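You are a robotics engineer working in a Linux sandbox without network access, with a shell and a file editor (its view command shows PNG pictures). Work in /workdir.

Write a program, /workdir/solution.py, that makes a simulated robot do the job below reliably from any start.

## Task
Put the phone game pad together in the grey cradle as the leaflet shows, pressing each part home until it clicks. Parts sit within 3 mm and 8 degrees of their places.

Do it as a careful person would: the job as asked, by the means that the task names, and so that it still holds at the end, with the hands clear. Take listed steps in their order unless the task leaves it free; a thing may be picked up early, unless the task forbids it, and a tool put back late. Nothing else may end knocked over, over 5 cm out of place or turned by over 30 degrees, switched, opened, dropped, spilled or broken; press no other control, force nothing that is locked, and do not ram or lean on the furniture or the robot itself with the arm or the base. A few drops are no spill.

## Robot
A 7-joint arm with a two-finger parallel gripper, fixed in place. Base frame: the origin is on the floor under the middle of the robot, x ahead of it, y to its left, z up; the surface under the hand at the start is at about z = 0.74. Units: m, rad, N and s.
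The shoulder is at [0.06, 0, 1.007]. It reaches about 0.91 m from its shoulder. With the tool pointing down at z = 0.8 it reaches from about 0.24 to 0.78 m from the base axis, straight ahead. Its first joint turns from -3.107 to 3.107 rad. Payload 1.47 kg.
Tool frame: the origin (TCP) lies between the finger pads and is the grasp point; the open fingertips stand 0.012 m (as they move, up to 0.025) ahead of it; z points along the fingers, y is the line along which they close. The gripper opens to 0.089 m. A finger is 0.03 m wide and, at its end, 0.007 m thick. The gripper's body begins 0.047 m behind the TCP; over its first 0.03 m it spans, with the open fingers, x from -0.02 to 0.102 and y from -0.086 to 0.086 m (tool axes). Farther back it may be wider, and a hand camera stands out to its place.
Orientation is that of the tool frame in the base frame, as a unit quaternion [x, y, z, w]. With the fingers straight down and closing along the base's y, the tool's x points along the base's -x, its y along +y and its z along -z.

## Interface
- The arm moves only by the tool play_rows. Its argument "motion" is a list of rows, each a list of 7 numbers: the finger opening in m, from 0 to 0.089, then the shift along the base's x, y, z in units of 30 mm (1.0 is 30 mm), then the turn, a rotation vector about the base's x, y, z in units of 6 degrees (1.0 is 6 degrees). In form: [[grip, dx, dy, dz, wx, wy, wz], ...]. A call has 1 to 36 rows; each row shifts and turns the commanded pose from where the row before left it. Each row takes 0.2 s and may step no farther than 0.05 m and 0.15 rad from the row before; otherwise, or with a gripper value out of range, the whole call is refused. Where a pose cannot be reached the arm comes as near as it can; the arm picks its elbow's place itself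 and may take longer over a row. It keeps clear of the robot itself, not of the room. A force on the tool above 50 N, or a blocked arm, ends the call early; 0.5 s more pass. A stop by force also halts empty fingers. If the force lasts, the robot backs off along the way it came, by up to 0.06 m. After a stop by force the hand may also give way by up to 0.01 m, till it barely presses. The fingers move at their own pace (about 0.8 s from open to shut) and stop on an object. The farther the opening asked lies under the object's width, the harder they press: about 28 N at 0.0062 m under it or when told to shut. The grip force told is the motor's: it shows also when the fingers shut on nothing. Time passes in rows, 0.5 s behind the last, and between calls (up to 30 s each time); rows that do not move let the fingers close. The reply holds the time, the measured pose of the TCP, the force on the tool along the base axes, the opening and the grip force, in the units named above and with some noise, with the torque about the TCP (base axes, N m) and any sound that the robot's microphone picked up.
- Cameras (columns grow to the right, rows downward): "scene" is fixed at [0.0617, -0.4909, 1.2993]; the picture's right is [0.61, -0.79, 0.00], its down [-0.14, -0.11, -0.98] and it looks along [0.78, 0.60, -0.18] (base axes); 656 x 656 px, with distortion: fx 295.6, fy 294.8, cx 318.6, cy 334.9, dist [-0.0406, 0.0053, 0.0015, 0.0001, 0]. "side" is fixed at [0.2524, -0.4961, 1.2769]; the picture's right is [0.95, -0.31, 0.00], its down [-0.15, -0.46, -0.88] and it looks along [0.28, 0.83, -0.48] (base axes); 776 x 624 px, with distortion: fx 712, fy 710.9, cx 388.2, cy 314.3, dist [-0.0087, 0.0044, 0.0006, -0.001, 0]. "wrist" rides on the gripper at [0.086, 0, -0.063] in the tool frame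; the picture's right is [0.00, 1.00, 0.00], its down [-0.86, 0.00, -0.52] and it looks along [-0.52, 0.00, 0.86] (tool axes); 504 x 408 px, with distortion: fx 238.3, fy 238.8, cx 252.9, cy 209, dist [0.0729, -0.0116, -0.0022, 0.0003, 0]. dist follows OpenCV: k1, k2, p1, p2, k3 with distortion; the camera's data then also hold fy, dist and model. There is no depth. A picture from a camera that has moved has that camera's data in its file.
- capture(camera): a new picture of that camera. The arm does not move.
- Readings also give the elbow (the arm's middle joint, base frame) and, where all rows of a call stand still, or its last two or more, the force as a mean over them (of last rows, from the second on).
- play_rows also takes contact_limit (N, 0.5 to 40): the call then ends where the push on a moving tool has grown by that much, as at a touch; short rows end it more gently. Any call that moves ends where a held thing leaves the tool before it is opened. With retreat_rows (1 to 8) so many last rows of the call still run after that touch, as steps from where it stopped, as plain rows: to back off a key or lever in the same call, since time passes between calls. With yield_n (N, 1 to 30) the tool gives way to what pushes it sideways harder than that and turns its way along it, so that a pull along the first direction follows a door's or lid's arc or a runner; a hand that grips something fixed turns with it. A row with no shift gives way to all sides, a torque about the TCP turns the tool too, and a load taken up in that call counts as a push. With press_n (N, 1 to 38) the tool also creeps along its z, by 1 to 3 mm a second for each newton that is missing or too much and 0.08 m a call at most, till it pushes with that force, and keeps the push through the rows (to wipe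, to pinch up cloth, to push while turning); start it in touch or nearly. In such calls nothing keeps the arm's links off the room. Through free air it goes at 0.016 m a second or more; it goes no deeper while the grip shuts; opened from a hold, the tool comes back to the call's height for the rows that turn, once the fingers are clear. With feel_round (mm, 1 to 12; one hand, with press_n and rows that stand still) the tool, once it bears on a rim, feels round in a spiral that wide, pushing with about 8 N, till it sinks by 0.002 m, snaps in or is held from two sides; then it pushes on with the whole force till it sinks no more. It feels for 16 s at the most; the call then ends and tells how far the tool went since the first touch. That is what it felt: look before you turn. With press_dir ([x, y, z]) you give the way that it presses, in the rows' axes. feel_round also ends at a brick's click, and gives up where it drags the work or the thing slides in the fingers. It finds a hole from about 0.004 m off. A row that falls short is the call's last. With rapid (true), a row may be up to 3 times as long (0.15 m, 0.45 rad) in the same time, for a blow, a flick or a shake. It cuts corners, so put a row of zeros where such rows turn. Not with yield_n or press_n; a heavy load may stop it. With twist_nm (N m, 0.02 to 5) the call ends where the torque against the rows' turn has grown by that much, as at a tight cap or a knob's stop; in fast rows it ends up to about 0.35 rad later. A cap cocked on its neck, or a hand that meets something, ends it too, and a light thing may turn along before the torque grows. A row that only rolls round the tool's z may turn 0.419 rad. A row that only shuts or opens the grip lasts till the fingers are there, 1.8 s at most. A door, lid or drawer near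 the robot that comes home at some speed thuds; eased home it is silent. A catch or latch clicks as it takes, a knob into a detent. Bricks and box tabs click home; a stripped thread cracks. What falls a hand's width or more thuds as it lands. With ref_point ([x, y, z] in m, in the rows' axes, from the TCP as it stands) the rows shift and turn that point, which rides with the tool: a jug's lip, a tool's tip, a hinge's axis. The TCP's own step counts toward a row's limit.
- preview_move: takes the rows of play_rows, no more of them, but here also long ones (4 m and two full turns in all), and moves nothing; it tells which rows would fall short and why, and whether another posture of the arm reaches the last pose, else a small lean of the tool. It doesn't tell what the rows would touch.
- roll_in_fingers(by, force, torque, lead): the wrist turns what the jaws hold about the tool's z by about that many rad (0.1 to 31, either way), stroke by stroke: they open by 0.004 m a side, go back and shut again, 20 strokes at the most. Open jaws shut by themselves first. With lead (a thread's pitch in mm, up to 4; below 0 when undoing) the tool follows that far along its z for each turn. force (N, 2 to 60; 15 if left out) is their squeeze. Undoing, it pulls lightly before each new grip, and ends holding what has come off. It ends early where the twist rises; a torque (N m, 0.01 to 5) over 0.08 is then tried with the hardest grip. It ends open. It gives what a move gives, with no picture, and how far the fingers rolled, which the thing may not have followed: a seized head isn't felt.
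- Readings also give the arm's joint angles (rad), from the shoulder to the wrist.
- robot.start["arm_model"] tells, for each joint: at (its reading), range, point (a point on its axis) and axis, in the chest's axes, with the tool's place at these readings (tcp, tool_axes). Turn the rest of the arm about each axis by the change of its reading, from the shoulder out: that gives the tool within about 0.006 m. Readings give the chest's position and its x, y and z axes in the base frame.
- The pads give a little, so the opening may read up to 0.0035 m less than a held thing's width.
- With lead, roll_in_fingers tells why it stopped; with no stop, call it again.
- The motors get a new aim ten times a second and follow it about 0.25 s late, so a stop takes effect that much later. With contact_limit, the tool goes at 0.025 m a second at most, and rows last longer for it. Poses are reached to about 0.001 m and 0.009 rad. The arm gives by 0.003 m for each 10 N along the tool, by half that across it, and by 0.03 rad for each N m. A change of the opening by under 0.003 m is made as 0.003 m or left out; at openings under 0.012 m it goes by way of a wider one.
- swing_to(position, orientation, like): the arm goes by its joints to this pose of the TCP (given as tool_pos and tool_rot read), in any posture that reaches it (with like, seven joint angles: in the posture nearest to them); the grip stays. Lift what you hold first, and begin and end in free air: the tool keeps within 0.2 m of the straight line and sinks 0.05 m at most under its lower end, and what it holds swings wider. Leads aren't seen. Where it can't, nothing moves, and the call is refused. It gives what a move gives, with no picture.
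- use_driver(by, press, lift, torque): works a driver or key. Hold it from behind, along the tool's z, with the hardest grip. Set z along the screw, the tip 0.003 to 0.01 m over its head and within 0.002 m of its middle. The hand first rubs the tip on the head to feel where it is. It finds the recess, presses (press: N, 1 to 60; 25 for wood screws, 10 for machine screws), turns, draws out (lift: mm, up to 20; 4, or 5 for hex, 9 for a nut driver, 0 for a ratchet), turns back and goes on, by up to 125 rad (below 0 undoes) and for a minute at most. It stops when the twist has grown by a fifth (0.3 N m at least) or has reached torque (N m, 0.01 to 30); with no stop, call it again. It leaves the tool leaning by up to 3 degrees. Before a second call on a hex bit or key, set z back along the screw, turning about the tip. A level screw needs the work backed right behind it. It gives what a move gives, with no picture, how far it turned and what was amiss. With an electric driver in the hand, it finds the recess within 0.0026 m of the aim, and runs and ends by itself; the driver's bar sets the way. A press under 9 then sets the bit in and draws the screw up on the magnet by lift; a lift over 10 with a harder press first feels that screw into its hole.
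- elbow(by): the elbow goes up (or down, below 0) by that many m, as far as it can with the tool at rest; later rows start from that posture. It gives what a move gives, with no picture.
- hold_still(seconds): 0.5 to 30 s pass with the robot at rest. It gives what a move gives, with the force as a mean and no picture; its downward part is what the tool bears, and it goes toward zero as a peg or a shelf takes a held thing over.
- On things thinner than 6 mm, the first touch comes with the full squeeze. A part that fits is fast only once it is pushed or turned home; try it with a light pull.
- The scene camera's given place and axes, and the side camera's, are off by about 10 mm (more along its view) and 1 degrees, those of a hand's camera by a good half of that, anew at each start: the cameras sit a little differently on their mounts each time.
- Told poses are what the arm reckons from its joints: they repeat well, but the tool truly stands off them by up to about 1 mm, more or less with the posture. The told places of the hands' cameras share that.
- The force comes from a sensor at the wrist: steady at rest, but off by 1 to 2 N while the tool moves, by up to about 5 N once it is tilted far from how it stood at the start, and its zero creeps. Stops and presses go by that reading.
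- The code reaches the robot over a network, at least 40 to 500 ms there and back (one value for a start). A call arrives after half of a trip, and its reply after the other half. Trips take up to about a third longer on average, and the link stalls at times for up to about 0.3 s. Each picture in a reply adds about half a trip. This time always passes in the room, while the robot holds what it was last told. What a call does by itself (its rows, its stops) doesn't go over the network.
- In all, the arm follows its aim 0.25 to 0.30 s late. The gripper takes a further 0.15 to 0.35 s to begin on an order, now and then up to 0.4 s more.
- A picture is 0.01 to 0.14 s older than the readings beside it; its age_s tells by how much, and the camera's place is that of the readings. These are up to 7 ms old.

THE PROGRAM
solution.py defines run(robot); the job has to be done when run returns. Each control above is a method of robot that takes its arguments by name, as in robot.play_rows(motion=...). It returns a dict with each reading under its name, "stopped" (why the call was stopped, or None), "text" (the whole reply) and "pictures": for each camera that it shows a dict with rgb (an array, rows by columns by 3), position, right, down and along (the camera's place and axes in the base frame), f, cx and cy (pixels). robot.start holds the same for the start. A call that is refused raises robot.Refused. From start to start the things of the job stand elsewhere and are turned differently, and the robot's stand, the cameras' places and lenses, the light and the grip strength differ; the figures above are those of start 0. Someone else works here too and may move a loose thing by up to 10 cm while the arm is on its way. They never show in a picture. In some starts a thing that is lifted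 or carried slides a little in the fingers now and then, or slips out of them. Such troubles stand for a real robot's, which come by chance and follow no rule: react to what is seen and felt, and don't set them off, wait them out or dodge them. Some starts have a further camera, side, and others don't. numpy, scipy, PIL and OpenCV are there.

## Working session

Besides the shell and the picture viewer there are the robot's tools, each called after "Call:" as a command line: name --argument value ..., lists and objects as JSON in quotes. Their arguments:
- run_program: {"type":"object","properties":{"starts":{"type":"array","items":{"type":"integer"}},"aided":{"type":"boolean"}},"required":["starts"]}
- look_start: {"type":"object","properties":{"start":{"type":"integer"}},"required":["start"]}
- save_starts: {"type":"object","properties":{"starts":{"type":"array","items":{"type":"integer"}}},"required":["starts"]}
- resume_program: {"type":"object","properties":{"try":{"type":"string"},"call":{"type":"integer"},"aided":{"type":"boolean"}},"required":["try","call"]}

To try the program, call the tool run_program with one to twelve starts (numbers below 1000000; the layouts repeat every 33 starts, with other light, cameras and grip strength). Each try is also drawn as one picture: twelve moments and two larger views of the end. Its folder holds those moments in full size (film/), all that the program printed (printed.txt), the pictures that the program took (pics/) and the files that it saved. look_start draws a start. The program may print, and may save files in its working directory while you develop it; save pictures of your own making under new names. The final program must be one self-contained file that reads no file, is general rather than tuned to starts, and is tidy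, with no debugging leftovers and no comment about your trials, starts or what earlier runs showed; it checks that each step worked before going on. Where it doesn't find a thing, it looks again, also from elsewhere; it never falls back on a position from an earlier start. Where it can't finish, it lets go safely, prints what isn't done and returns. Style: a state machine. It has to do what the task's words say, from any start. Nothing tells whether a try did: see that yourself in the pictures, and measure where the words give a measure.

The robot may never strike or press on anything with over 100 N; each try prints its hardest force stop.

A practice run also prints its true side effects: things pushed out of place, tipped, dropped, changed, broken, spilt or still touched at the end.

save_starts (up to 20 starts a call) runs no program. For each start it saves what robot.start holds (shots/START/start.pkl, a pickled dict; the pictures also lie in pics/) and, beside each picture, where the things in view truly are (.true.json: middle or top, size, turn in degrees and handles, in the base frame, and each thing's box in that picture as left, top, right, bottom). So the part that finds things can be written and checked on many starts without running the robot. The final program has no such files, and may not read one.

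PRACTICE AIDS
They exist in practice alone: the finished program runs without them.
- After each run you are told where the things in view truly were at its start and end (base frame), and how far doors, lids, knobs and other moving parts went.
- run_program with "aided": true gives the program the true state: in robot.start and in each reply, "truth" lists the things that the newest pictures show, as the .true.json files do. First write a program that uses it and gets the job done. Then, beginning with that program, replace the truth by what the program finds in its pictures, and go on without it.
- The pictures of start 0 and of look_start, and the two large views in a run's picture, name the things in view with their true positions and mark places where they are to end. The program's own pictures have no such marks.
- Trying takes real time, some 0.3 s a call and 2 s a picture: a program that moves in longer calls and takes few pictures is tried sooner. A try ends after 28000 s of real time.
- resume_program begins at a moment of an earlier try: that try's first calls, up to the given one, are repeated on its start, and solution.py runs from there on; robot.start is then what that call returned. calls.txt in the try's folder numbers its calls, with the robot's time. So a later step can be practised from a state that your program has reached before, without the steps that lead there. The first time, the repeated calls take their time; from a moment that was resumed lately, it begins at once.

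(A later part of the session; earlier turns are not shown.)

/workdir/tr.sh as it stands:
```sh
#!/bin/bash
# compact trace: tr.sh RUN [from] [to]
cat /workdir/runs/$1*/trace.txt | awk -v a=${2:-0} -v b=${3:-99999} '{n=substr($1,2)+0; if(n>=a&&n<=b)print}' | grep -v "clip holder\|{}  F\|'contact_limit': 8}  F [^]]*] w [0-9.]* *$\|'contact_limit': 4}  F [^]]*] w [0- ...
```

Call:
run_program --starts '[282,284,287,289,292,293,294,296,285,286]' --aided true

```text
start 282: the program ran to its end; ended at 1516 s after 701 calls; force stops 0; side effects: none; picture: runs/028_start282/film.png
truly, at the start (base frame, m): pad shell middle [0.724, -0.054, 0.754], turned 80.0 degrees; pouch cell middle [0.64, -0.298, 0.756], turned -86.0 degrees; rumble motor middle [0.613, -0.405, 0.745], turned -48.0 degrees; rumble motor middle [0.398, -0.252, 0.745], turned -61.0 degrees; pad circuit board middle [0.762, 0.109, 0.754], turned -90.0 degrees; stick module middle [0.598, 0.157, 0.752], turned -121.0 degrees; stick module middle [0.381, -0.122, 0.748], turned 156.0 degrees; pad cover middle [0.746, -0.254, 0.753], turned -91.0 degrees; steering key middle [0.564, 0.258, 0.75], turned -111.0 degrees; red button middle [0.448, -0.252, 0.745], turned -171.0 degrees; orange button middle [0.743, 0.293, 0.746], turned 66.0 degrees; teal button middle [0.425, 0.175, 0.746], turned -161.0 degrees; purple button middle [0.462, 0.184, 0.746], turned 47.0 degrees; white button middle [0.546, -0.032, 0.746], turned -171.0 degrees; thumb cap middle [0.548, 0.109, 0.753], turned 123.0 degrees; thumb cap middle [0.652, 0.36, 0.749], turned -26.0 degrees
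truly, at the end (base frame, m): pad shell middle [0.6, -0.029, 0.762], turned -90.0 degrees; pouch cell middle [0.6, -0.029, 0.758], turned 90.0 degrees; rumble motor middle [0.6, 0.024, 0.76], turned 90.0 degrees; rumble motor middle [0.6, -0.082, 0.76], turned 90.0 degrees; pad circuit board middle [0.6, -0.029, 0.769], turned -90.0 degrees; stick module middle [0.591, -0.008, 0.777], turned 0.0 degrees; stick module middle [0.591, -0.05, 0.777], turned 0.0 degrees; pad cover middle [0.6, -0.029, 0.773], turned -90.0 degrees; steering key middle [0.601, 0.025, 0.784], turned 1.0 degrees; red button middle [0.607, -0.029, 0.783], turned -171.0 degrees; orange button middle [0.614, -0.075, 0.783], turned 127.0 degrees; teal button middle [0.614, -0.095, 0.783], turned -39.0 degrees; purple button middle [0.592, -0.091, 0.783], turned -12.0 degrees; white button middle [0.592, -0.071, 0.783], turned 99.0 degrees; thumb cap middle [0.591, -0.008, 0.788], turned -119.0 degrees; thumb cap middle [0.591, -0.05, 0.788], turned 49.0 degrees
seat (motor): it slipped out of the fingers
pick (motor): the fingers did not close on it
pick (motor): the fingers did not close on it
pick (motor): the fingers did not close on it
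pick (motor): the fingers did not close on it
carry (cell): stopped in row 5: the held thing left the tool; the commanded pose is now the measured one
pick (white button): it has moved
locate (thumb cap): it is not where it was expected
The game pad is put together.
calls 701 t 1516 cpu 369 MB 465

start 284: the program ran to its end; ended at 1141 s after 535 calls; force stops 0; side effects: none; picture: runs/028_start284/film.png
truly, at the start (base frame, m): pad shell middle [0.681, 0.175, 0.754], turned -177.0 degrees; pouch cell middle [0.593, -0.139, 0.756], turned -93.0 degrees; rumble motor middle [0.451, -0.275, 0.745], turned 88.0 degrees; rumble motor middle [0.649, -0.24, 0.745], turned -30.0 degrees; pad circuit board middle [0.706, 0.329, 0.754], turned -87.0 degrees; stick module middle [0.4, 0.26, 0.748], turned 102.0 degrees; stick module middle [0.46, 0.218, 0.748], turned -121.0 degrees; pad cover middle [0.697, -0.066, 0.753], turned 96.0 degrees; steering key middle [0.428, 0.147, 0.746], turned 138.0 degrees; red button middle [0.372, -0.073, 0.745], turned 7.0 degrees; orange button middle [0.617, 0.418, 0.75], turned -19.0 degrees; teal button middle [0.458, 0.373, 0.746], turned -57.0 degrees; purple button middle [0.581, 0.376, 0.75], turned -169.0 degrees; white button middle [0.619, 0.238, 0.746], turned -48.0 degrees; thumb cap middle [0.413, 0.333, 0.749], turned 7.0 degrees; thumb cap middle [0.592, 0.495, 0.749], turned 165.0 degrees
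truly, at the end (base frame, m): pad shell middle [0.55, 0.12, 0.762], turned -90.0 degrees; pouch cell middle [0.55, 0.12, 0.758], turned 90.0 degrees; rumble motor middle [0.55, 0.173, 0.76], turned 91.0 degrees; rumble motor middle [0.55, 0.067, 0.76], turned 90.0 degrees; pad circuit board middle [0.55, 0.12, 0.769], turned -90.0 degrees; stick module middle [0.541, 0.099, 0.777], turned 91.0 degrees; stick module middle [0.541, 0.141, 0.777], turned -180.0 degrees; pad cover middle [0.55, 0.12, 0.773], turned -89.0 degrees; steering key middle [0.551, 0.174, 0.784], turned 92.0 degrees; red button middle [0.557, 0.12, 0.783], turned 145.0 degrees; orange button middle [0.564, 0.074, 0.783], turned -98.0 degrees; teal button middle [0.565, 0.054, 0.783], turned -117.0 degrees; purple button middle [0.542, 0.058, 0.783], turned 129.0 degrees; white button middle [0.542, 0.078, 0.783], turned -93.0 degrees; thumb cap middle [0.541, 0.141, 0.788], turned -68.0 degrees; thumb cap middle [0.541, 0.099, 0.788], turned 35.0 degrees
carry (cover): stopped in row 10: the held thing left the tool; the commanded pose is now the measured one
The game pad is put together.
calls 535 t 1141 cpu 280 MB 412

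start 287: the program ran to its end; ended at 1166 s after 550 calls; force stops 0; side effects: none; picture: runs/028_start287/film.png
truly, at the start (base frame, m): pad shell middle [0.694, 0.146, 0.754], turned -92.0 degrees; pouch cell middle [0.59, -0.148, 0.756], turned -86.0 degrees; rumble motor middle [0.557, -0.031, 0.749], turned -163.0 degrees; rumble motor middle [0.452, 0.15, 0.745], turned -75.0 degrees; pad circuit board middle [0.694, 0.321, 0.754], turned -87.0 degrees; stick module middle [0.356, -0.009, 0.748], turned -28.0 degrees; stick module middle [0.589, -0.238, 0.749], turned -71.0 degrees; pad cover middle [0.709, -0.15, 0.753], turned 106.0 degrees; steering key middle [0.503, 0.24, 0.746], turned 123.0 degrees; red button middle [0.445, 0.031, 0.745], turned -45.0 degrees; orange button middle [0.44, 0.254, 0.746], turned -16.0 degrees; teal button middle [0.492, 0.354, 0.75], turned 163.0 degrees; purple button middle [0.436, 0.313, 0.746], turned -17.0 degrees; white button middle [0.387, 0.411, 0.746], turned 161.0 degrees; thumb cap middle [0.493, 0.387, 0.753], turned -90.0 degrees; thumb cap middle [0.561, 0.358, 0.753], turned -95.0 degrees
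truly, at the end (base frame, m): pad shell middle [0.55, 0.12, 0.762], turned -90.0 degrees; pouch cell middle [0.55, 0.12, 0.758], turned 90.0 degrees; rumble motor middle [0.55, 0.173, 0.76], turned 90.0 degrees; rumble motor middle [0.55, 0.067, 0.76], turned -90.0 degrees; pad circuit board middle [0.55, 0.12, 0.769], turned -90.0 degrees; stick module middle [0.54, 0.099, 0.777], turned 90.0 degrees; stick module middle [0.541, 0.141, 0.777], turned 89.0 degrees; pad cover middle [0.55, 0.12, 0.773], turned -90.0 degrees; steering key middle [0.551, 0.174, 0.784], turned -90.0 degrees; red button middle [0.557, 0.12, 0.783], turned -45.0 degrees; orange button middle [0.564, 0.074, 0.783], turned 119.0 degrees; teal button middle [0.564, 0.054, 0.783], turned 165.0 degrees; purple button middle [0.542, 0.058, 0.783], turned 103.0 degrees; white button middle [0.542, 0.078, 0.783], turned -94.0 degrees; thumb cap middle [0.54, 0.099, 0.788], turned -90.0 degrees; thumb cap middle [0.541, 0.141, 0.788], turned -80.0 degrees
pick (stick module): it has moved
locate (stick module): it is not where it was expected
The game pad is put together.
calls 550 t 1166 cpu 283 MB 409

start 289: the program ran to its end; ended at 1130 s after 537 calls; force stops 0; side effects: none; picture: runs/028_start289/film.png
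truly, at the start (base frame, m): pad shell middle [0.699, 0.23, 0.754], turned -93.0 degrees; pouch cell middle [0.594, -0.06, 0.756], turned -85.0 degrees; rumble motor middle [0.413, 0.24, 0.745], turned -32.0 degrees; rumble motor middle [0.52, 0.058, 0.749], turned -169.0 degrees; pad circuit board middle [0.701, 0.405, 0.754], turned -88.0 degrees; stick module middle [0.479, 0.192, 0.748], turned 19.0 degrees; stick module middle [0.663, -0.116, 0.748], turned 42.0 degrees; pad cover middle [0.696, 0.042, 0.753], turned -89.0 degrees; steering key middle [0.347, 0.29, 0.746], turned 132.0 degrees; red button middle [0.399, 0.201, 0.745], turned -76.0 degrees; orange button middle [0.546, 0.587, 0.746], turned 42.0 degrees; teal button middle [0.535, 0.418, 0.75], turned -74.0 degrees; purple button middle [0.475, 0.612, 0.746], turned -138.0 degrees; white button middle [0.403, 0.13, 0.746], turned -121.0 degrees; thumb cap middle [0.721, 0.553, 0.749], turned -6.0 degrees; thumb cap middle [0.571, 0.376, 0.753], turned 124.0 degrees
truly, at the end (base frame, m): pad shell middle [0.55, 0.22, 0.762], turned -90.0 degrees; pouch cell middle [0.55, 0.22, 0.758], turned -90.0 degrees; rumble motor middle [0.55, 0.273, 0.76], turned -90.0 degrees; rumble motor middle [0.55, 0.167, 0.76], turned -90.0 degrees; pad circuit board middle [0.55, 0.22, 0.769], turned -90.0 degrees; stick module middle [0.541, 0.241, 0.777], turned 90.0 degrees; stick module middle [0.541, 0.199, 0.777], turned 180.0 degrees; pad cover middle [0.55, 0.22, 0.773], turned -90.0 degrees; steering key middle [0.552, 0.274, 0.784], turned -90.0 degrees; red button middle [0.557, 0.22, 0.783], turned 88.0 degrees; orange button middle [0.564, 0.174, 0.783], turned -93.0 degrees; teal button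 middle [0.564, 0.154, 0.783], turned 1.0 degrees; purple button middle [0.542, 0.158, 0.783], turned 87.0 degrees; white button middle [0.542, 0.178, 0.783], turned -62.0 degrees; thumb cap middle [0.541, 0.199, 0.788], turned 114.0 degrees; thumb cap middle [0.541, 0.241, 0.788], turned -161.0 degrees
pick (motor): it has moved
locate (motor): it is not where it was expected
The game pad is put together.
calls 537 t 1130 cpu 335 MB 395

start 292: the program ran to its end; ended at 1441 s after 638 calls; force stops 0; side effects: none; picture: runs/028_start292/film.png
truly, at the start (base frame, m): pad shell middle [0.711, 0.192, 0.754], turned 100.0 degrees; pouch cell middle [0.626, -0.082, 0.756], turned -84.0 degrees; rumble motor middle [0.631, -0.006, 0.749], turned -47.0 degrees; rumble motor middle [0.431, 0.136, 0.745], turned 99.0 degrees; pad circuit board middle [0.757, 0.368, 0.754], turned -88.0 degrees; stick module middle [0.507, 0.16, 0.748], turned -173.0 degrees; stick module middle [0.424, 0.188, 0.748], turned -10.0 degrees; pad cover middle [0.742, -0.048, 0.753], turned 69.0 degrees; steering key middle [0.522, 0.518, 0.746], turned -17.0 degrees; red button middle [0.592, 0.0, 0.749], turned -119.0 degrees; orange button middle [0.567, 0.467, 0.75], turned -12.0 degrees; teal button middle [0.507, 0.36, 0.746], turned -47.0 degrees; purple button middle [0.527, 0.114, 0.746], turned -55.0 degrees; white button middle [0.485, 0.513, 0.746], turned -160.0 degrees; thumb cap middle [0.413, 0.386, 0.749], turned -60.0 degrees; thumb cap middle [0.596, 0.305, 0.753], turned 121.0 degrees
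truly, at the end (base frame, m): pad shell middle [0.6, 0.17, 0.762], turned -90.0 degrees; pouch cell middle [0.6, 0.17, 0.758], turned -90.0 degrees; rumble motor middle [0.6, 0.223, 0.76], turned -90.0 degrees; rumble motor middle [0.6, 0.117, 0.76], turned 90.0 degrees; pad circuit board middle [0.6, 0.17, 0.769], turned -91.0 degrees; stick module middle [0.59, 0.149, 0.777], turned 0.0 degrees; stick module middle [0.591, 0.191, 0.777], turned 180.0 degrees; pad cover middle [0.6, 0.17, 0.773], turned -90.0 degrees; steering key middle [0.602, 0.224, 0.784], turned 89.0 degrees; red button middle [0.607, 0.17, 0.783], turned -75.0 degrees; orange button middle [0.613, 0.124, 0.783], turned 168.0 degrees; teal button middle [0.613, 0.104, 0.783], turned -77.0 degrees; purple button middle [0.591, 0.108, 0.783], turned -26.0 degrees; white button middle [0.591, 0.128, 0.783], turned -10.0 degrees; thumb cap middle [0.59, 0.149, 0.788], turned -60.0 degrees; thumb cap middle [0.591, 0.191, 0.788], turned -134.0 degrees
inspect (board): it does not lie in its seat
locate (white button): it is not where it was expected
locate (white button): it is not where it was expected
The game pad is put together.
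calls 638 t 1441 cpu 335 MB 446

start 293: the program ran to its end; ended at 1258 s after 547 calls; force stops 0; side effects: none; picture: runs/028_start293/film.png
truly, at the start (base frame, m): pad shell middle [0.685, 0.061, 0.754], turned -158.0 degrees; pouch cell middle [0.59, -0.248, 0.756], turned -86.0 degrees; rumble motor middle [0.35, -0.166, 0.745], turned 156.0 degrees; rumble motor middle [0.423, -0.264, 0.745], turned 140.0 degrees; pad circuit board middle [0.7, 0.205, 0.754], turned -87.0 degrees; stick module middle [0.363, -0.096, 0.748], turned 107.0 degrees; stick module middle [0.58, -0.164, 0.752], turned 130.0 degrees; pad cover middle [0.712, -0.101, 0.753], turned -77.0 degrees; steering key middle [0.455, 0.04, 0.746], turned -123.0 degrees; red button middle [0.647, -0.343, 0.745], turned 130.0 degrees; orange button middle [0.654, 0.363, 0.746], turned -165.0 degrees; teal button middle [0.335, 0.252, 0.746], turned -119.0 degrees; purple button middle [0.696, 0.348, 0.746], turned 109.0 degrees; white button middle [0.451, 0.121, 0.746], turned -71.0 degrees; thumb cap middle [0.595, 0.256, 0.753], turned -97.0 degrees; thumb cap middle [0.443, 0.215, 0.749], turned -81.0 degrees
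truly, at the end (base frame, m): pad shell middle [0.55, 0.02, 0.762], turned -90.0 degrees; pouch cell middle [0.55, 0.02, 0.758], turned -90.0 degrees; rumble motor middle [0.55, 0.073, 0.76], turned 90.0 degrees; rumble motor middle [0.55, -0.033, 0.76], turned -90.0 degrees; pad circuit board middle [0.55, 0.02, 0.769], turned -90.0 degrees; stick module middle [0.541, -0.001, 0.777], turned -89.0 degrees; stick module middle [0.541, 0.041, 0.777], turned -180.0 degrees; pad cover middle [0.55, 0.02, 0.773], turned -90.0 degrees; steering key middle [0.552, 0.074, 0.784], turned -180.0 degrees; red button middle [0.557, 0.02, 0.783], turned -170.0 degrees; orange button middle [0.564, -0.026, 0.783], turned -166.0 degrees; teal button middle [0.564, -0.046, 0.783], turned -30.0 degrees; purple button middle [0.542, -0.042, 0.783], turned -11.0 degrees; white button middle [0.542, -0.022, 0.783], turned -116.0 degrees; thumb cap middle [0.541, 0.041, 0.788], turned -82.0 degrees; thumb cap middle [0.541, -0.001, 0.788], turned -6.0 degrees
pick (motor): it has moved
locate (motor): it is not where it was expected
The game pad is put together.
calls 547 t 1258 cpu 309 MB 395

start 294: the program ran to its end; ended at 1128 s after 468 calls; force stops 0; side effects: none; picture: runs/028_start294/film.png
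truly, at the start (base frame, m): pad shell middle [0.679, 0.043, 0.754], turned -87.0 degrees; pouch cell middle [0.586, -0.17, 0.756], turned -88.0 degrees; rumble motor middle [0.415, 0.115, 0.745], turned 177.0 degrees; rumble motor middle [0.485, -0.06, 0.748], turned 77.0 degrees; pad circuit board middle [0.708, 0.23, 0.754], turned -89.0 degrees; stick module middle [0.463, 0.204, 0.748], turned 148.0 degrees; stick module middle [0.54, 0.008, 0.748], turned 106.0 degrees; pad cover middle [0.701, -0.186, 0.753], turned 67.0 degrees; steering key middle [0.348, 0.201, 0.746], turned -128.0 degrees; red button middle [0.37, -0.068, 0.745], turned 140.0 degrees; orange button middle [0.604, 0.131, 0.746], turned -107.0 degrees; teal button middle [0.532, 0.341, 0.75], turned -127.0 degrees; purple button middle [0.629, 0.457, 0.746], turned -144.0 degrees; white button middle [0.464, 0.51, 0.746], turned -140.0 degrees; thumb cap middle [0.458, 0.128, 0.749], turned 63.0 degrees; thumb cap middle [0.582, 0.285, 0.753], turned 35.0 degrees
truly, at the end (base frame, m): pad shell middle [0.55, 0.113, 0.766], turned 90.0 degrees; pouch cell middle [0.551, 0.113, 0.763], turned -90.0 degrees; rumble motor middle [0.551, 0.06, 0.767], turned -89.0 degrees; rumble motor middle [0.55, 0.166, 0.761], turned -91.0 degrees; pad circuit board middle [0.708, 0.23, 0.754], turned -89.0 degrees; stick module middle [0.463, 0.204, 0.748], turned 148.0 degrees; stick module middle [0.54, 0.008, 0.748], turned 106.0 degrees; pad cover middle [0.701, -0.186, 0.753], turned 67.0 degrees; steering key middle [0.348, 0.201, 0.746], turned -128.0 degrees; red button middle [0.37, -0.068, 0.745], turned 140.0 degrees; orange button middle [0.603, 0.089, 0.746], turned -136.0 degrees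; teal button middle [0.532, 0.341, 0.75], turned -127.0 degrees; purple button middle [0.629, 0.457, 0.746], turned -144.0 degrees; white button middle [0.464, 0.51, 0.746], turned -140.0 degrees; thumb cap middle [0.458, 0.128, 0.749], turned 63.0 degrees; thumb cap middle [0.582, 0.285, 0.753], turned 35.0 degrees
carry (shell): stopped in row 5: the held thing left the tool; the commanded pose is now the measured one
carry (cell): stopped in row 13: the held thing left the tool; the commanded pose is now the measured one
pick (cell): the fingers did not close on it
seat (cell): it did not go in
seat (cell): it did not go in
seat (cell): it slipped out of the fingers
pick (cell): the fingers met something
draw_near (cell): there is no way to take it
pick (cell): the fingers met something
pick (cell): the fingers met something
draw_near (cell): there is no way to take it
draw_near (cell): there is no way to take it
pick (cell): the fingers met something
draw_near (cell): there is no way to take it
Not done: cell, board, stick module, stick module, cover, red button, steering key, orange button, teal button, white button, purple button, thumb cap, thumb cap, phone clip
calls 468 t 1128 cpu 494 MB 469

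start 296: the program ran to its end; ended at 1350 s after 574 calls; force stops 0; side effects: none; picture: runs/028_start296/film.png
truly, at the start (base frame, m): pad shell middle [0.27, -0.656, 0.754], turned 178.0 degrees; pouch cell middle [0.017, -0.547, 0.756], turned -170.0 degrees; rumble motor middle [0.278, -0.434, 0.745], turned 94.0 degrees; rumble motor middle [0.283, -0.377, 0.745], turned 177.0 degrees; pad circuit board middle [0.445, -0.655, 0.754], turned -177.0 degrees; stick module middle [0.037, -0.457, 0.752], turned 84.0 degrees; stick module middle [0.268, -0.317, 0.748], turned 111.0 degrees; pad cover middle [-0.012, -0.335, 0.749], turned 11.0 degrees; steering key middle [0.35, -0.435, 0.746], turned 51.0 degrees; red button middle [0.161, -0.347, 0.745], turned 19.0 degrees; orange button middle [0.401, -0.401, 0.746], turned -40.0 degrees; teal button middle [0.635, -0.563, 0.746], turned 25.0 degrees; purple button middle [0.193, -0.555, 0.746], turned -48.0 degrees; white button middle [0.629, -0.502, 0.746], turned 157.0 degrees; thumb cap middle [0.448, -0.374, 0.749], turned -46.0 degrees; thumb cap middle [0.236, -0.435, 0.749], turned 55.0 degrees
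truly, at the end (base frame, m): pad shell middle [0.27, -0.5, 0.762], turned 180.0 degrees; pouch cell middle [0.27, -0.5, 0.758], turned 180.0 degrees; rumble motor middle [0.217, -0.5, 0.76], turned 179.0 degrees; rumble motor middle [0.323, -0.5, 0.76], turned 1.0 degrees; pad circuit board middle [0.27, -0.5, 0.769], turned 179.0 degrees; stick module middle [0.249, -0.491, 0.777], turned 89.0 degrees; stick module middle [0.291, -0.491, 0.777], turned 89.0 degrees; pad cover middle [0.27, -0.5, 0.773], turned 180.0 degrees; steering key middle [0.324, -0.502, 0.784], turned 0.0 degrees; red button middle [0.27, -0.507, 0.783], turned 64.0 degrees; orange button middle [0.224, -0.514, 0.783], turned -115.0 degrees; teal button middle [0.204, -0.514, 0.783], turned -111.0 degrees; purple button middle [0.208, -0.492, 0.783], turned -138.0 degrees; white button middle [0.228, -0.492, 0.783], turned 22.0 degrees; thumb cap middle [0.291, -0.491, 0.788], turned -31.0 degrees; thumb cap middle [0.249, -0.491, 0.788], turned -35.0 degrees
pick (shell): it has moved
locate (shell): it is not where it was expected
The game pad is put together.
calls 574 t 1350 cpu 330 MB 388

start 285: the program ran to its end; ended at 1419 s after 573 calls; force stops 0; side effects: none; picture: runs/028_start285/film.png
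truly, at the start (base frame, m): pad shell middle [0.515, -0.209, 0.75], turned 17.0 degrees; pouch cell middle [0.489, -0.487, 0.756], turned -131.0 degrees; rumble motor middle [0.317, -0.398, 0.745], turned -98.0 degrees; rumble motor middle [0.401, -0.527, 0.745], turned 21.0 degrees; pad circuit board middle [0.887, -0.244, 0.754], turned -132.0 degrees; stick module middle [0.552, -0.387, 0.752], turned -64.0 degrees; stick module middle [0.721, -0.28, 0.748], turned -60.0 degrees; pad cover middle [0.741, -0.4, 0.753], turned -159.0 degrees; steering key middle [0.703, -0.038, 0.746], turned -37.0 degrees; red button middle [0.354, -0.501, 0.745], turned -154.0 degrees; orange button middle [0.781, -0.14, 0.75], turned 138.0 degrees; teal button middle [0.756, -0.161, 0.75], turned -160.0 degrees; purple button middle [0.9, -0.064, 0.745], turned -47.0 degrees; white button middle [0.656, -0.361, 0.746], turned 126.0 degrees; thumb cap middle [0.603, -0.138, 0.749], turned -89.0 degrees; thumb cap middle [0.62, 0.068, 0.749], turned 16.0 degrees
truly, at the end (base frame, m): pad shell middle [0.65, -0.269, 0.762], turned -135.0 degrees; pouch cell middle [0.65, -0.269, 0.758], turned 45.0 degrees; rumble motor middle [0.613, -0.307, 0.76], turned 44.0 degrees; rumble motor middle [0.687, -0.231, 0.76], turned -135.0 degrees; pad circuit board middle [0.65, -0.269, 0.769], turned -136.0 degrees; stick module middle [0.659, -0.248, 0.777], turned -138.0 degrees; stick module middle [0.629, -0.277, 0.777], turned -135.0 degrees; pad cover middle [0.65, -0.269, 0.773], turned -135.0 degrees; steering key middle [0.69, -0.232, 0.784], turned -45.0 degrees; red button middle [0.655, -0.274, 0.783], turned -169.0 degrees; orange button middle [0.628, -0.311, 0.783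], turned 17.0 degrees; teal button middle [0.613, -0.326, 0.783], turned -145.0 degrees; purple button middle [0.601, -0.307, 0.783], turned -162.0 degrees; white button middle [0.615, -0.293, 0.783], turned -38.0 degrees; thumb cap middle [0.659, -0.248, 0.788], turned -164.0 degrees; thumb cap middle [0.629, -0.277, 0.788], turned 31.0 degrees
The game pad is put together.
calls 573 t 1418 cpu 288 MB 389

start 286: the program ran to its end; ended at 1832 s after 817 calls; force stops 0; side effects: none; picture: runs/028_start286/film.png
truly, at the start (base frame, m): pad shell middle [0.576, 0.496, 0.754], turned 151.0 degrees; pouch cell middle [0.734, 0.242, 0.756], turned -41.0 degrees; rumble motor middle [0.704, 0.091, 0.745], turned -174.0 degrees; rumble motor middle [0.654, 0.064, 0.745], turned -50.0 degrees; pad circuit board middle [0.49, 0.638, 0.754], turned -42.0 degrees; stick module middle [0.622, 0.23, 0.752], turned -157.0 degrees; stick module middle [0.418, 0.339, 0.748], turned -169.0 degrees; pad cover middle [0.793, 0.37, 0.753], turned -56.0 degrees; steering key middle [0.329, 0.604, 0.75], turned 29.0 degrees; red button middle [0.529, 0.252, 0.745], turned -164.0 degrees; orange button middle [0.229, 0.415, 0.746], turned 69.0 degrees; teal button middle [0.35, 0.643, 0.75], turned -26.0 degrees; purple button middle [0.208, 0.591, 0.746], turned -18.0 degrees; white button middle [0.211, 0.655, 0.746], turned 130.0 degrees; thumb cap middle [0.381, 0.407, 0.749], turned -129.0 degrees; thumb cap middle [0.261, 0.709, 0.749], turned 97.0 degrees
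truly, at the end (base frame, m): pad shell middle [0.516, 0.403, 0.762], turned -45.0 degrees; pouch cell middle [0.516, 0.403, 0.758], turned -45.0 degrees; rumble motor middle [0.554, 0.365, 0.76], turned -45.0 degrees; rumble motor middle [0.479, 0.44, 0.76], turned 135.0 degrees; pad circuit board middle [0.516, 0.403, 0.769], turned -45.0 degrees; stick module middle [0.524, 0.382, 0.777], turned -134.0 degrees; stick module middle [0.495, 0.411, 0.777], turned 45.0 degrees; pad cover middle [0.516, 0.403, 0.773], turned -45.0 degrees; steering key middle [0.479, 0.442, 0.784], turned -44.0 degrees; red button middle [0.521, 0.408, 0.783], turned 76.0 degrees; orange button middle [0.559, 0.38, 0.783], turned -171.0 degrees; teal button middle [0.573, 0.366, 0.783], turned -102.0 degrees; purple button middle [0.555, 0.354, 0.783], turned -168.0 degrees; white button middle [0.54, 0.368, 0.783], turned 55.0 degrees; thumb cap middle [0.524, 0.382, 0.788], turned -114.0 degrees; thumb cap middle [0.495, 0.411, 0.788], turned 170.0 degrees
locate (motor): it is not where it was expected
pick (board): the fingers did not close on it
pick (board): the fingers did not close on it
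pick (board): the fingers met something
pick (board): the arm fell short
pick (board): the fingers met something
pick (board): the fingers did not close on it
locate (board): there is no way to take it
pick (board): the fingers did not close on it
carry (cover): stopped in row 5: the held thing left the tool; the commanded pose is now the measured one
The game pad is put together.
calls 817 t 1832 cpu 535 MB 470
```

```bash
cd /workdir; W=200 ./tr.sh 028_start294 60 175 | cut -c1-200
```

```text
 | find shell 0.77 [76.1 129. 4. ] y-176.7 t0.0 | find cover 0.69 [306.3 149. 4. ] y156.6 t0.0 | find board 0.59 [-110.5 159.4 12. ] y-0.1 t0.0 | find cell 0.59 [290.8 35.6 12. ] y-176.7 t0.0 | find p
[60] LOCATE 0 shell | refine [76.9 128.7 4. ] y3.1 t0.0 1.53 | at [76.9 128.7 4. ] y3.1 t0.0 plan home w58/66 l0>-0 [-0.5 0. 2.4] cpu12
[66] PICK 0 shell | fit shell [0.35 -0.32 0. ] [-0. 0. 0.] 0.53
[72] CARRY 0 shell | !! Setback('stopped in row 5: the held thing left the tool; the commanded pose is now the measured one')
[73] RECOVER 0 shell
[73] SURVEY 0 shell | find shell 0.7 [76.1 128.8 4. ] y-176.7 t0.0 | find cover 0.79 [306.5 150.9 4. ] y156.6 t0.0 | find board 0.75 [-110. 159. 12.] y-0.1 t0.0 | find cell 0.7 [290.1 35. 12. ] y-176.
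[103] LOCATE 0 shell | refine [76.3 127.1 4. ] y3.2 t0.0 1.55 | at [76.3 127.1 4. ] y3.2 t0.0 plan home w58/66 l0>0 [0.5 0. 2.4] cpu13
[109] PICK 0 shell | fit shell [-0.13 0.24 0. ] [0. -0. -0.1] 0.51
[118] CARRY 0 shell | fit shell [-0.35 0.09 0. ] [0. -0. -0.] 0.42 | fit shell [-0.14 0.11 -0.26] [0. 0.3 0. ] 0.5 | fit cradle [0.09 -0.16 0. ] [-0. 0. 0.] 0.82
[121] SEAT 0 shell | c2 [0. -0.2 0.6] F [0.1 -0.2 0.9] LIM  | p5 [0.1 0.6 0. ] F [0.1 -1.2 4.4] | p2 [-0.1 -0.1 0. ] F [-0.4 0.5 0.7] 
[127] INSPECT 0 shell | examine [0.2 -0.3 12.4] y-0.1 t0.1 0.66 | refine [0.1 -0.4 11.8] y0.0 t0.0 0.66 | examine [0.2 -0.3 12.4] y-0.1 t0.3 0.67
[132] ADVANCE 0 shell
[132] LOCATE 1 motor | refine [5.3 -135. 0. ] y-92.4 t0.0 1.68 | at [5.3 -135. 0. ] y-92.4 t0.0 plan home w24/32 l25>25 [11.1 -0. 10.6] cpu9
[136] PICK 1 motor | fit motor [0.05 -0.66 0. ] [0. -0. -0.4] 0.98
[142] CARRY 1 motor | fit motor [-0.2 0.09 -0. ] [0. -0. -0.3] 0.84 | fit motor [-0.02 0.08 0.07] [0. 0. -0.2] 0.84 | fit cradle [-0.03 0.26 -0. ] [0. -0. -0.] 0.87 | fit shell [-0.1 0.04 -0. ] [-0. 0
[146] SEAT 1 motor | c2 [-0.5 0.4 2. ] F [-0.3 0.1 0.7] LIM  | p5 [-0.3 0.7 1.1] F [-0.9 -0.1 4. ] | p10 [-0.3 0.6 1. ] F [-1.1 -0.2 8.4] | p16 [-0.5 0.4 0.3] F [-1.3 -0.7 14.3] snap | p2 [-0.7 -0.3 0
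[154] ADVANCE 1 motor
[154] LOCATE 2 motor | refine [179.6 -64.5 2.7] y166.5 t12.2 1.33 | at [179.6 -64.5 2.7] y166.5 t12.2 plan home w24/32 l12>14 [-7.1 -0. 8.6] cpu8
[159] PICK 2 motor | fit motor [0.95 0.03 0. ] [0. -0. -0.8] 0.87
[165] CARRY 2 motor | fit motor [-0.19 -0.54 0. ] [0. -0. -5.5] 0.43 | fit motor [0.01 -0.36 -0.25] [0. -0. -0.6] 0.35 | fit cradle [0.33 -0.05 0. ] [0. -0. -0.1] 0.89 | fit shell [0. 0.02 0. ] [-0. 0
[168] SEAT 2 motor | c2 [-0.2 0.7 2.4] F [0.1 -0.4 1.1] LIM  | p5 [-0.3 0.9 2.4] F [0.3 0.6 3.7] | p10 [-0. 1.4 1.6] F [0.9 -2.6 10.9] | p16 [-0.1 1.3 1.5] F [0.7 -0.8 13.5] | p24 [-0.2 1.2 1. ] F [1.
```

```bash
cd /workdir && for s in 282 284 287 289 292 293 296 285 286; do echo $s snaps $(grep -c " snap" runs/028_start$s/trace.txt) pops $(grep -c " pop" runs/028_start$s/trace.txt); done; cat tr.sh; cat lg.py; cat t45.py; cat t28.py
```

```text
282 snaps 16 pops 0
284 snaps 16 pops 0
287 snaps 16 pops 0
289 snaps 16 pops 0
292 snaps 16 pops 0
293 snaps 17 pops 1
296 snaps 16 pops 0
285 snaps 16 pops 0
286 snaps 16 pops 0
#!/bin/bash
# compact trace: tr.sh RUN [from] [to]
cat /workdir/runs/$1*/trace.txt | awk -v a=${2:-0} -v b=${3:-99999} '{n=substr($1,2)+0; if(n>=a&&n<=b)print}' | grep -v "clip holder\|{}  F\|'contact_limit': 8}  F [^]]*] w [0-9.]* *$\|'contact_limit': 4}  F [^]]*] w [0-9.]* *$\|{} \[.*w [0-9.]* *$" | sed "s/stopped in row \([0-9]*\): lim was asked.*the r[ow]*/LIM/; s/ t[0-9]*\]/]/; s/{'press_n': /p/; s/, 'yield_n': [0-9.]*}//; s/{'contact_limit': \([0-9]\)}/c\1/; s/, 'feel_round': /feel/; s/\['\([a-z ]*\)'\]/\1/; s/  */ /g; s/\[ /[/g" | awk '/^\[[0-9]*\] [A-Z]/{printf "\n%s",$0;next}{sub(/^\[[0-9]*\]/,"");printf " |%s",$0}' | sed 's/ w [0-9.]* */ /g' | cut -c1-${W:-420}; echo
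"""lg.py RUN from to [name]: raw replies"""
import os,sys; os.environ['OMP_NUM_THREADS']='1'
exec(open('/workdir/data.py').read())
log,sn,st=runviews(sys.argv[1]); J=snapat(sn,int(sys.argv[2])+1); nm=sys.argv[4] if len(sys.argv)>4 else J.kind.name; P=inverse(J.pad)
for e in log:
    if int(sys.argv[2])<=e['n']<=int(sys.argv[3]):
        r=e['reply']; tr=[((apply(P,t['centre'])*1000).round().astype(int).tolist(),round(t['yaw']-yaw_of(J.pad)/DEG),t['tilt']) for t in r.get('truth') or [] if nm.split()[-1 if 'butt' not in nm else 0] in t['name']]
        print(e['n'],e['state'][:4],e['name'][:4],e['args'].get('motion',''),*([r['opening'],r['gripper_force'],(np.array(r['contact_force'])@J.pad[:3,:3]).round(1),(apply(P,r['tool_pos'])*1000).round(1),(r['stopped'] or '')[:50],r.get('heard','')] if 'opening' in r else []),tr)
"""overlay of the part as known at call N on views: RUN N n1,n2"""
exec(open('data.py').read())
import sys
ims=[];labs=[]
log,sn,st=runviews(sys.argv[1]); J=snapat(sn,int(sys.argv[2]))
for n in map(int,sys.argv[3].split(',')):
    v=[e['view'] for e in log if 'view' in e and e['n']>=n][0]
    ims.append(overlay(v,[(J.kind.solid,J.part.pose)],size=(520,420),pad=int(sys.argv[4]) if len(sys.argv)>4 else 20,gamma=0.45)); labs.append(f'{v.n}')
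sheet(ims,3,labels=labs)
exec(open('data.py').read())
import sys
log,sn,st=runviews(sys.argv[1]); V=[e['view'] for e in log if 'view' in e and int(sys.argv[2])<=e['n']<=int(sys.argv[3])]
sheet([full(v,s=float(sys.argv[5]) if len(sys.argv)>5 else 0.8) for v in V],int(sys.argv[4]),labels=[f'{v.n} {v.state}' for v in V])
```

```bash
cd /workdir && W=700 ./tr.sh 028_start294 160 330 | cut -c1-700; python lg.py 028_start294 160 330 shell | awk '{print}' | grep -v "\[\]$" | cut -c1-170 | head -60
```

```text
 | fit motor [0.95 0.03 0. ] [0. -0. -0.8] 0.87
[165] CARRY 2 motor | fit motor [-0.19 -0.54 0. ] [0. -0. -5.5] 0.43 | fit motor [0.01 -0.36 -0.25] [0. -0. -0.6] 0.35 | fit cradle [0.33 -0.05 0. ] [0. -0. -0.1] 0.89 | fit shell [0. 0.02 0. ] [-0. 0. 0.3] 0.36
[168] SEAT 2 motor | c2 [-0.2 0.7 2.4] F [0.1 -0.4 1.1] LIM  | p5 [-0.3 0.9 2.4] F [0.3 0.6 3.7] | p10 [-0. 1.4 1.6] F [0.9 -2.6 10.9] | p16 [-0.1 1.3 1.5] F [0.7 -0.8 13.5] | p24 [-0.2 1.2 1. ] F [1.1 -3.1 24.3] | p2 [-0. -1.5 1.5] F [-0.8 0.5 3.1] 
[177] INSPECT 2 motor | examine [52.3 -0.2 15.7] y178.8 t5.8 0.83
[182] PRESS 2 motor | c2 [0.2 0.5 36.4] F [-0.3 0.2 1. ] LIM  | p4} [-0.2 0.8 36.3] F [-0.1 -0.7 4.6] | p10 [-0.2 1.1 36.1] F [0.4 -1.3 9.7] | p16 [-0.2 0.9 34.8] F [-0.1 0.1 13.9] snap | p2 [0. -1.8 35.2] F [-0.4 0. 1.4] 
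[190] ADVANCE 2 motor
[190] LOCATE 3 cell | refine [290.2 36.1 12. ] y-178.1 t0.0 1.48 | at [290.2 36.1 12. ] y-178.1 t0.0 plan home w32/40 l0>0 [-0. 0. 2.6] cpu7
[195] PICK 3 cell | fit cell [0.73 -0.28 0. ] [0. -0. -0.2] 0.98
[202] CARRY 3 cell | !! Setback('stopped in row 13: the held thing left the tool; the commanded pose is now the measured one')
[204] RECOVER 3 cell
[204] LOCATE 3 cell | examine [0.6 -1. 11.9] y-1.7 t0.8 0.35 | refine [18.9 0.5 26. ] y-159.1 t0.0 0.47 | examine [19.1 2.9 29. ] y-157.9 t11.1 0.54 | examine [22.1 3.1 25.3] y-155.8 t22.8 0.96 | at [22.1 3.1 25.3] y-155.8 t22.8 plan home w50/58 l12>3 [-0. 7.2 3. ] cpu14
[214] PICK 3 cell | fit cell [-0.07 -0.36 0. ] [0. -0. -0.1] 0.9 | !! Setback('the fingers did not close on it')
[222] RECOVER 3 cell
[222] LOCATE 3 cell | examine [14.5 -0. 16.2] y-155.5 t24.1 0.5 | refine [10.4 -0.4 18. ] y-157.3 t0.0 1.14 | examine [10.4 -0.3 18.4] y-157.4 t0.3 0.97 | examine [10.5 -0.4 18.5] y-157.3 t0.4 0.96 | at [10.5 -0.4 18.5] y-157.3 t0.4 plan home w32/59 l-25>-25 [-11.1 -0. 9. ] cpu12
[232] PICK 3 cell | fit cell [0.03 0.06 -0. ] [0. -0. -0.1] 1.0
[241] CARRY 3 cell | fit cell [1.73 -0.6 0. ] [0. -0. -0.1] 0.94 | fit cell [0.57 -0.66 1.06] [0. 0. -0.2] 0.76 | fit cradle [0.04 -0.09 0. ] [0. -0. -0.] 0.71 | fit shell [-0.35 0.25 -0. ] [0. -0. -0.1] 0.19
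[244] SEAT 3 cell | c2 [-0. 0.1 12.6] F [-0.3 0. 0.6] LIM  | p5 [-0.1 0.3 12.6] F [-0.1 -0.8 3.1] | p10feel2.5} [1.1 0.8 12.4] F [-1.4 1.7 7. ] | p5 [1.6 -0.2 12.5] F [-0.7 0.7 4.6] | p2 [2.7 -1.4 12.4] F [-0.3 0.1 0.8] | !! Setback('it did not go in')
[251] RECOVER 3 cell
[251] CARRY 3 cell | fit cell [0.06 0.02 -0. ] [0. -0. -0.1] 0.89 | fit cell [-0.15 0.09 -0.45] [0. -0. -0.] 0.92 | fit cradle [-0.05 -0.06 -0. ] [-0. 0. 0.] 0.58 | fit shell [-0.27 0.05 -0. ] [-0. 0. 0.2] 0.12
[253] SEAT 3 cell | c2 [0. 0.9 12.6] F [-0.3 0.1 0.7] LIM  | p5 [-0.5 0.8 12.5] F [0.6 -0.3 4.6] | p10feel2.5} [1.5 0.7 12.4] F [0.1 1.6 6.9] | p5 [1.8 -0.3 12.6] F [-0.6 0.3 4.3] | p2 [2.1 -1.4 12.5] F [-0.6 -0.1 0.7] | !! Setback('it did not go in')
[260] RECOVER 3 cell
[260] CARRY 3 cell | fit cell [-0.06 -0.08 -0. ] [-0. 0. 0.1] 0.93 | fit cell [-0.17 -0.1 -0.28] [-0. -0. 0.1] 0.93
[263] SET_DOWN 3 cell | c2 F [-0.1 0.1 -0.7] LIM 
[266] LOCATE 3 cell | examine [10.4 -0.5 18.2] y-156.7 t0.3 0.96 | at [10.4 -0.5 18.2] y-156.7 t0.3 plan home w32/59 l-25>-25 [11.1 0. 9.1] cpu4
[271] PICK 3 cell | fit cell [0.15 0.1 0. ] [0. -0. -0.2] 0.99
[278] CARRY 3 cell | fit cell [0.03 0.01 0. ] [-0. 0. 0.1] 0.42 | fit cell [0.08 0.01 0.26] [-0. 0. 0.1] 0.42 | fit cradle [-0.33 -0.11 -0. ] [0. -0. -0.] 0.56 | fit shell [-0.15 0.17 -0. ] [0. -0. -0.] 0.16
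[283] SEAT 3 cell | c2 [0.1 0.1 19.5] F [0. 0.1 -0.6] LIM  | p5 [0.4 -0.3 14.1] F [-0.3 0. -0.6] | p5 [-0.4 9.2 16.4] F [-0.3 12.7 4.1] stopped in row 5: the held thing left the tool; the commanded pose is  | !! Setback('it slipped out of the fingers')
[287] RECOVER 3 cell
[287] SURVEY 3 cell | find cover 0.75 [304.6 150.7 4. ] y156.6 t0.0 | find board 0.63 [-110. 158.6 12. ] y-0.1 t0.0 | find cell 0.05 [48.4 -4.6 20.5] y166.6 t0.0 | find phone clip 0.69 [342.6 10. 14.4] y-3.4 t90.0 | find steering key 0.83 [-80.7 -201.5 -0. ] y143.3 t0.0 | find stick module 0.49 [112.8 -10.2 -0. ] y96.6 t0.0 | find stick module 0.41 [-82.9 -87. 0. ] y149.9 t0.0 | find thumb cap 0.85 [-164.8 32.8 4. ] y89.9 t0.0 | find thumb cap 0.53 [-8.2 -91.1 0. ] y83.3 t0.0 | find red button 0.74 [187.8 -180.1 0. ] y89.9 t0.0 | find orange button 0.58 [31.4 53. 4. ] y76.6 t0.0 | find teal button 0.72 [-220.8 -17.8 4. ] y76.6 t0.0 | find white button 0.38 [-389.2 -85.6 0. ] y96.6 t0.0 | fin
[312] LOCATE 3 cell | examine [52.9 -4.9 17.6] y179.8 t9.7 0.45 | refine [56.6 9.4 28.6] y-179.2 t0.0 0.49 | examine [56.2 9.3 27.3] y-179.4 t3.2 0.55 | at [52.9 -4.9 17.6] y179.8 t9.7 plan home w32/40 l-12>-22 [-13.7 -0. 7.6] cpu10
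[317] PICK 3 cell | fit cell [0.7 1.12 -0. ] [-0. 0. 0.8] 0.43 | c4 F [0.2 -0.6 2. ] LIM  | !! Setback('the fingers met something')
[324] RECOVER 3 cell
[324] SURVEY 3 cell

160 pick play 13 0.0568 0.1 [-0.1  0.   0.5] [181.6 -66.2  64.9]   [([0, 0, 22], 0, 0)]
161 pick capt  [([0, 0, 22], 0, 0)]
162 pick play 1 0.0321 0.0 [-0.2  0.   0.5] [181.7 -66.2  64.8]   [([0, 0, 22], 0, 0)]
163 pick play 1 0.0321 0.0 [-0.  -0.1  0.7] [182.2 -66.   46.4]   [([0, 0, 22], 0, 0)]
164 pick play 4 0.0321 0.1 [-0.2  0.   0.9] [182.1 -66.4  34.5]   [([0, 0, 22], 0, 0)]
165 pick play 1 0.0252 27.7 [-0.2  0.   0.8] [182.3 -66.4  34.5]   [([0, 0, 22], 0, 0)]
166 carr play 6 0.0252 27.8 [-0.1  0.   0.3] [54.  -0.9 75. ]   [([0, 0, 22], 0, 0)]
167 carr play 2 0.0252 28.0 [-0.1  0.   0.4] [54.2 -0.7 68.4]   [([0, 0, 22], 0, 0)]
168 carr capt  [([0, 0, 22], 0, 0)]
169 seat play 1 0.0252 28.3 [-0.1 -0.2  0.5] [54.   0.6 65.6]   [([0, 0, 22], 0, 0)]
170 seat play 12 0.0252 27.7 [ 0.1 -0.4  1.1] [54.4  1.3 48.4] stopped in row 11: the force on the tool changed b  [([0, 0, 22], 0, 0)]
171 seat play 5 0.0252 27.4 [0.3 0.6 3.7] [54.3  1.5 48.4]   [([0, 0, 22], 0, 0)]
172 seat play 5 0.0248 28.2 [ 0.9 -2.6 10.9] [54.6  2.  47.6]   [([0, 0, 22], 0, 0)]
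173 seat play 5 0.0248 28.1 [ 0.7 -0.8 13.5] [54.5  1.9 47.5]   [([0, 0, 22], 0, 0)]
174 seat play 5 0.0248 28.2 [ 1.1 -3.1 24.3] [54.4  1.8 47. ]   [([0, 0, 22], 0, 0)]
175 seat play 7 0.0248 28.1 [-0.8  0.5  3.1] [54.6 -0.9 47.5]   [([0, 0, 22], 0, 0)]
176 seat play 1 0.028 0.9 [-0.6  0.6  3.3] [54.7 -1.6 47.2]   [([0, 0, 22], 0, 0)]
177 seat play 1 0.0276 0.1 [-0.4  0.1  0.6] [55.3 -1.7 81.4]   [([0, 0, 22], 0, 0)]
178 insp play 5 0.0888 0.1 [-0.4  0.1  0.7] [104.3  -2.3  89. ]   [([0, 0, 22], 0, 0)]
179 insp capt  [([0, 0, 22], 0, 0)]
180 insp play 8 0.0888 0.0 [-0.4  0.2  0.7] [80.9 -3.1 84.2]   [([0, 0, 22], 0, 0)]
181 insp play 8 0.0888 0.0 [-0.4  0.1  0.6] [54.1 -4.4 78.6]   [([0, 0, 22], 0, 0)]
182 insp capt  [([0, 0, 22], 0, 0)]
183 pres play 5 0.0888 0.0 [-0.3  0.   0.3] [52.9 -0.5 71.1]   [([0, 0, 22], 0, 0)]
184 pres play 1 0.0 22.6 [-0.2  0.1  0.4] [53.  -0.5 71.1]   [([0, 0, 22], 0, 0)]
185 pres play 16 0.0 22.0 [-0.3  0.2  1. ] [53.4  0.2 50.4] stopped in row 13: the force on the tool changed b  [([0, 0, 22], 0, 0)]
186 pres play 5 0.0 22.1 [-0.1 -0.7  4.6] [53.   0.5 50.3]   [([0, 0, 22], 0, 0)]
187 pres play 5 0.0 22.2 [ 0.4 -1.3  9.7] [53.   0.8 50.1]   [([0, 0, 22], 0, 0)]
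188 pres play 5 0.0 22.2 [-0.1  0.1 13.9] [53.   0.6 48.8]  snap [([0, 0, 22], 0, 0)]
189 pres play 7 0.0 21.6 [-0.4  0.   1.4] [53.2 -2.1 49.2]   [([0, 0, 22], 0, 0)]
190 pres play 1 0.0 22.9 [-0.3  0.   0.7] [53.4 -2.2 83.7]   [([0, 0, 22], 0, 0)]
191 loca play 8 0.0888 0.0 [-0.4  0.5  0.5] [290.6 -13.9  92.2]   [([0, 0, 22], 0, 0)]
192 loca capt  [([0, 0, 22], 0, 0)]
193 loca play 8 0.0888 0.1 [-0.3  0.1  0.6] [291.9   9.5  86. ]   [([0, 0, 22], 0, 0)]
194 loca play 8 0.0888 0.0 [-0.4  0.2  0.4] [293.4  35.6  79.1]   [([0, 0, 22], 0, 0)]
195 loca capt  [([0, 0, 22], 0, 0)]
196 pick play 15 0.0648 0.2 [-0.2  0.2  0.5] [291.3  35.7  73.4]   [([0, 0, 22], 0, 0)]
197 pick play 14 0.0648 0.1 [-0.4  0.1  0.5] [290.6  35.3  68.3]   [([0, 0, 22], 0, 0)]
198 pick capt  [([0, 0, 22], 0, 0)]
199 pick play 1 0.04 0.1 [-0.5  0.2  0.6] [290.5  35.6  68.5]   [([0, 0, 22], 0, 0)]
200 pick play 1 0.04 0.2 [-0.4  0.2  0.4] [290.8  35.8  50.6]   [([0, 0, 22], 0, 0)]
201 pick play 4 0.04 0.1 [-0.3  0.1  0.2] [291.   35.6  38.4]   [([0, 0, 22], 0, 0)]
202 pick play 1 0.0321 27.8 [-0.5  0.2  0.4] [291.   35.6  38.4]   [([0, 0, 22], 0, 0)]
203 carr play 14 0.0321 27.7 [-0.2  0.3  0.3] [151.7  17.7  63. ]   [([0, 0, 22], 0, 0)]
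204 carr play 14 0.0 22.8 [-0.4  0.3  0.5] [ 7.5 -0.3 69.4] stopped in row 13: the held thing left the tool; t  [([0, 0, 22], 0, 0)]
205 loca play 4 0.0888 0.0 [0.1 0.4 0.5] [-49.1  -0.4  94.5]   [([0, 0, 22], 0, 0)]
206 loca capt  [([0, 0, 22], 0, 0)]
207 loca play 8 0.0888 0.0 [-0.5  0.1  0.4] [-26.3   0.4  88.1]   [([0, 0, 22], 0, 0)]
208 loca play 8 0.0888 0.2 [-0.5  0.3  0.4] [ 0.8  3.  80.8]   [([0, 0, 22], 0, 0)]
209 loca capt  [([0, 0, 22], 0, 0)]
210 loca play 5 0.0888 0.1 [-0.3  0.2  0.4] [ 18.5 -46.  108.6]   [([0, 0, 22], 0, 0)]
211 loca capt  [([0, 0, 22], 0, 0)]
212 loca play 8 0.0888 0.0 [-0.3  0.1  0.3] [ 17.8 -22.9 102.1]   [([0, 0, 22], 0, 0)]
213 loca play 8 0.0888 0.1 [-0.2  0.1  0.6] [15.6  3.3 95. ]   [([0, 0, 22], 0, 0)]
214 loca capt  [([0, 0, 22], 0, 0)]
215 pick play 11 0.0827 0.1 [-0.3  0.1  0.5] [22.7  0.6 81.4]   [([0, 0, 22], 0, 0)]
216 pick capt  [([0, 0, 22], 0, 0)]
217 pick play 1 0.058 0.0 [-0.5  0.1  0.4] [22.4  0.4 81.4]   [([0, 0, 22], 0, 0)]
218 pick play 1 0.058 0.1 [-0.3  0.7  0.8] [21.8  0.2 63. ]   [([0, 0, 22], 0, 0)]
219 pick play 4 0.058 0.0 [-0.4  0.1  0.6] [21.9  0.7 50.9]   [([0, 0, 22], 0, 0)]
```

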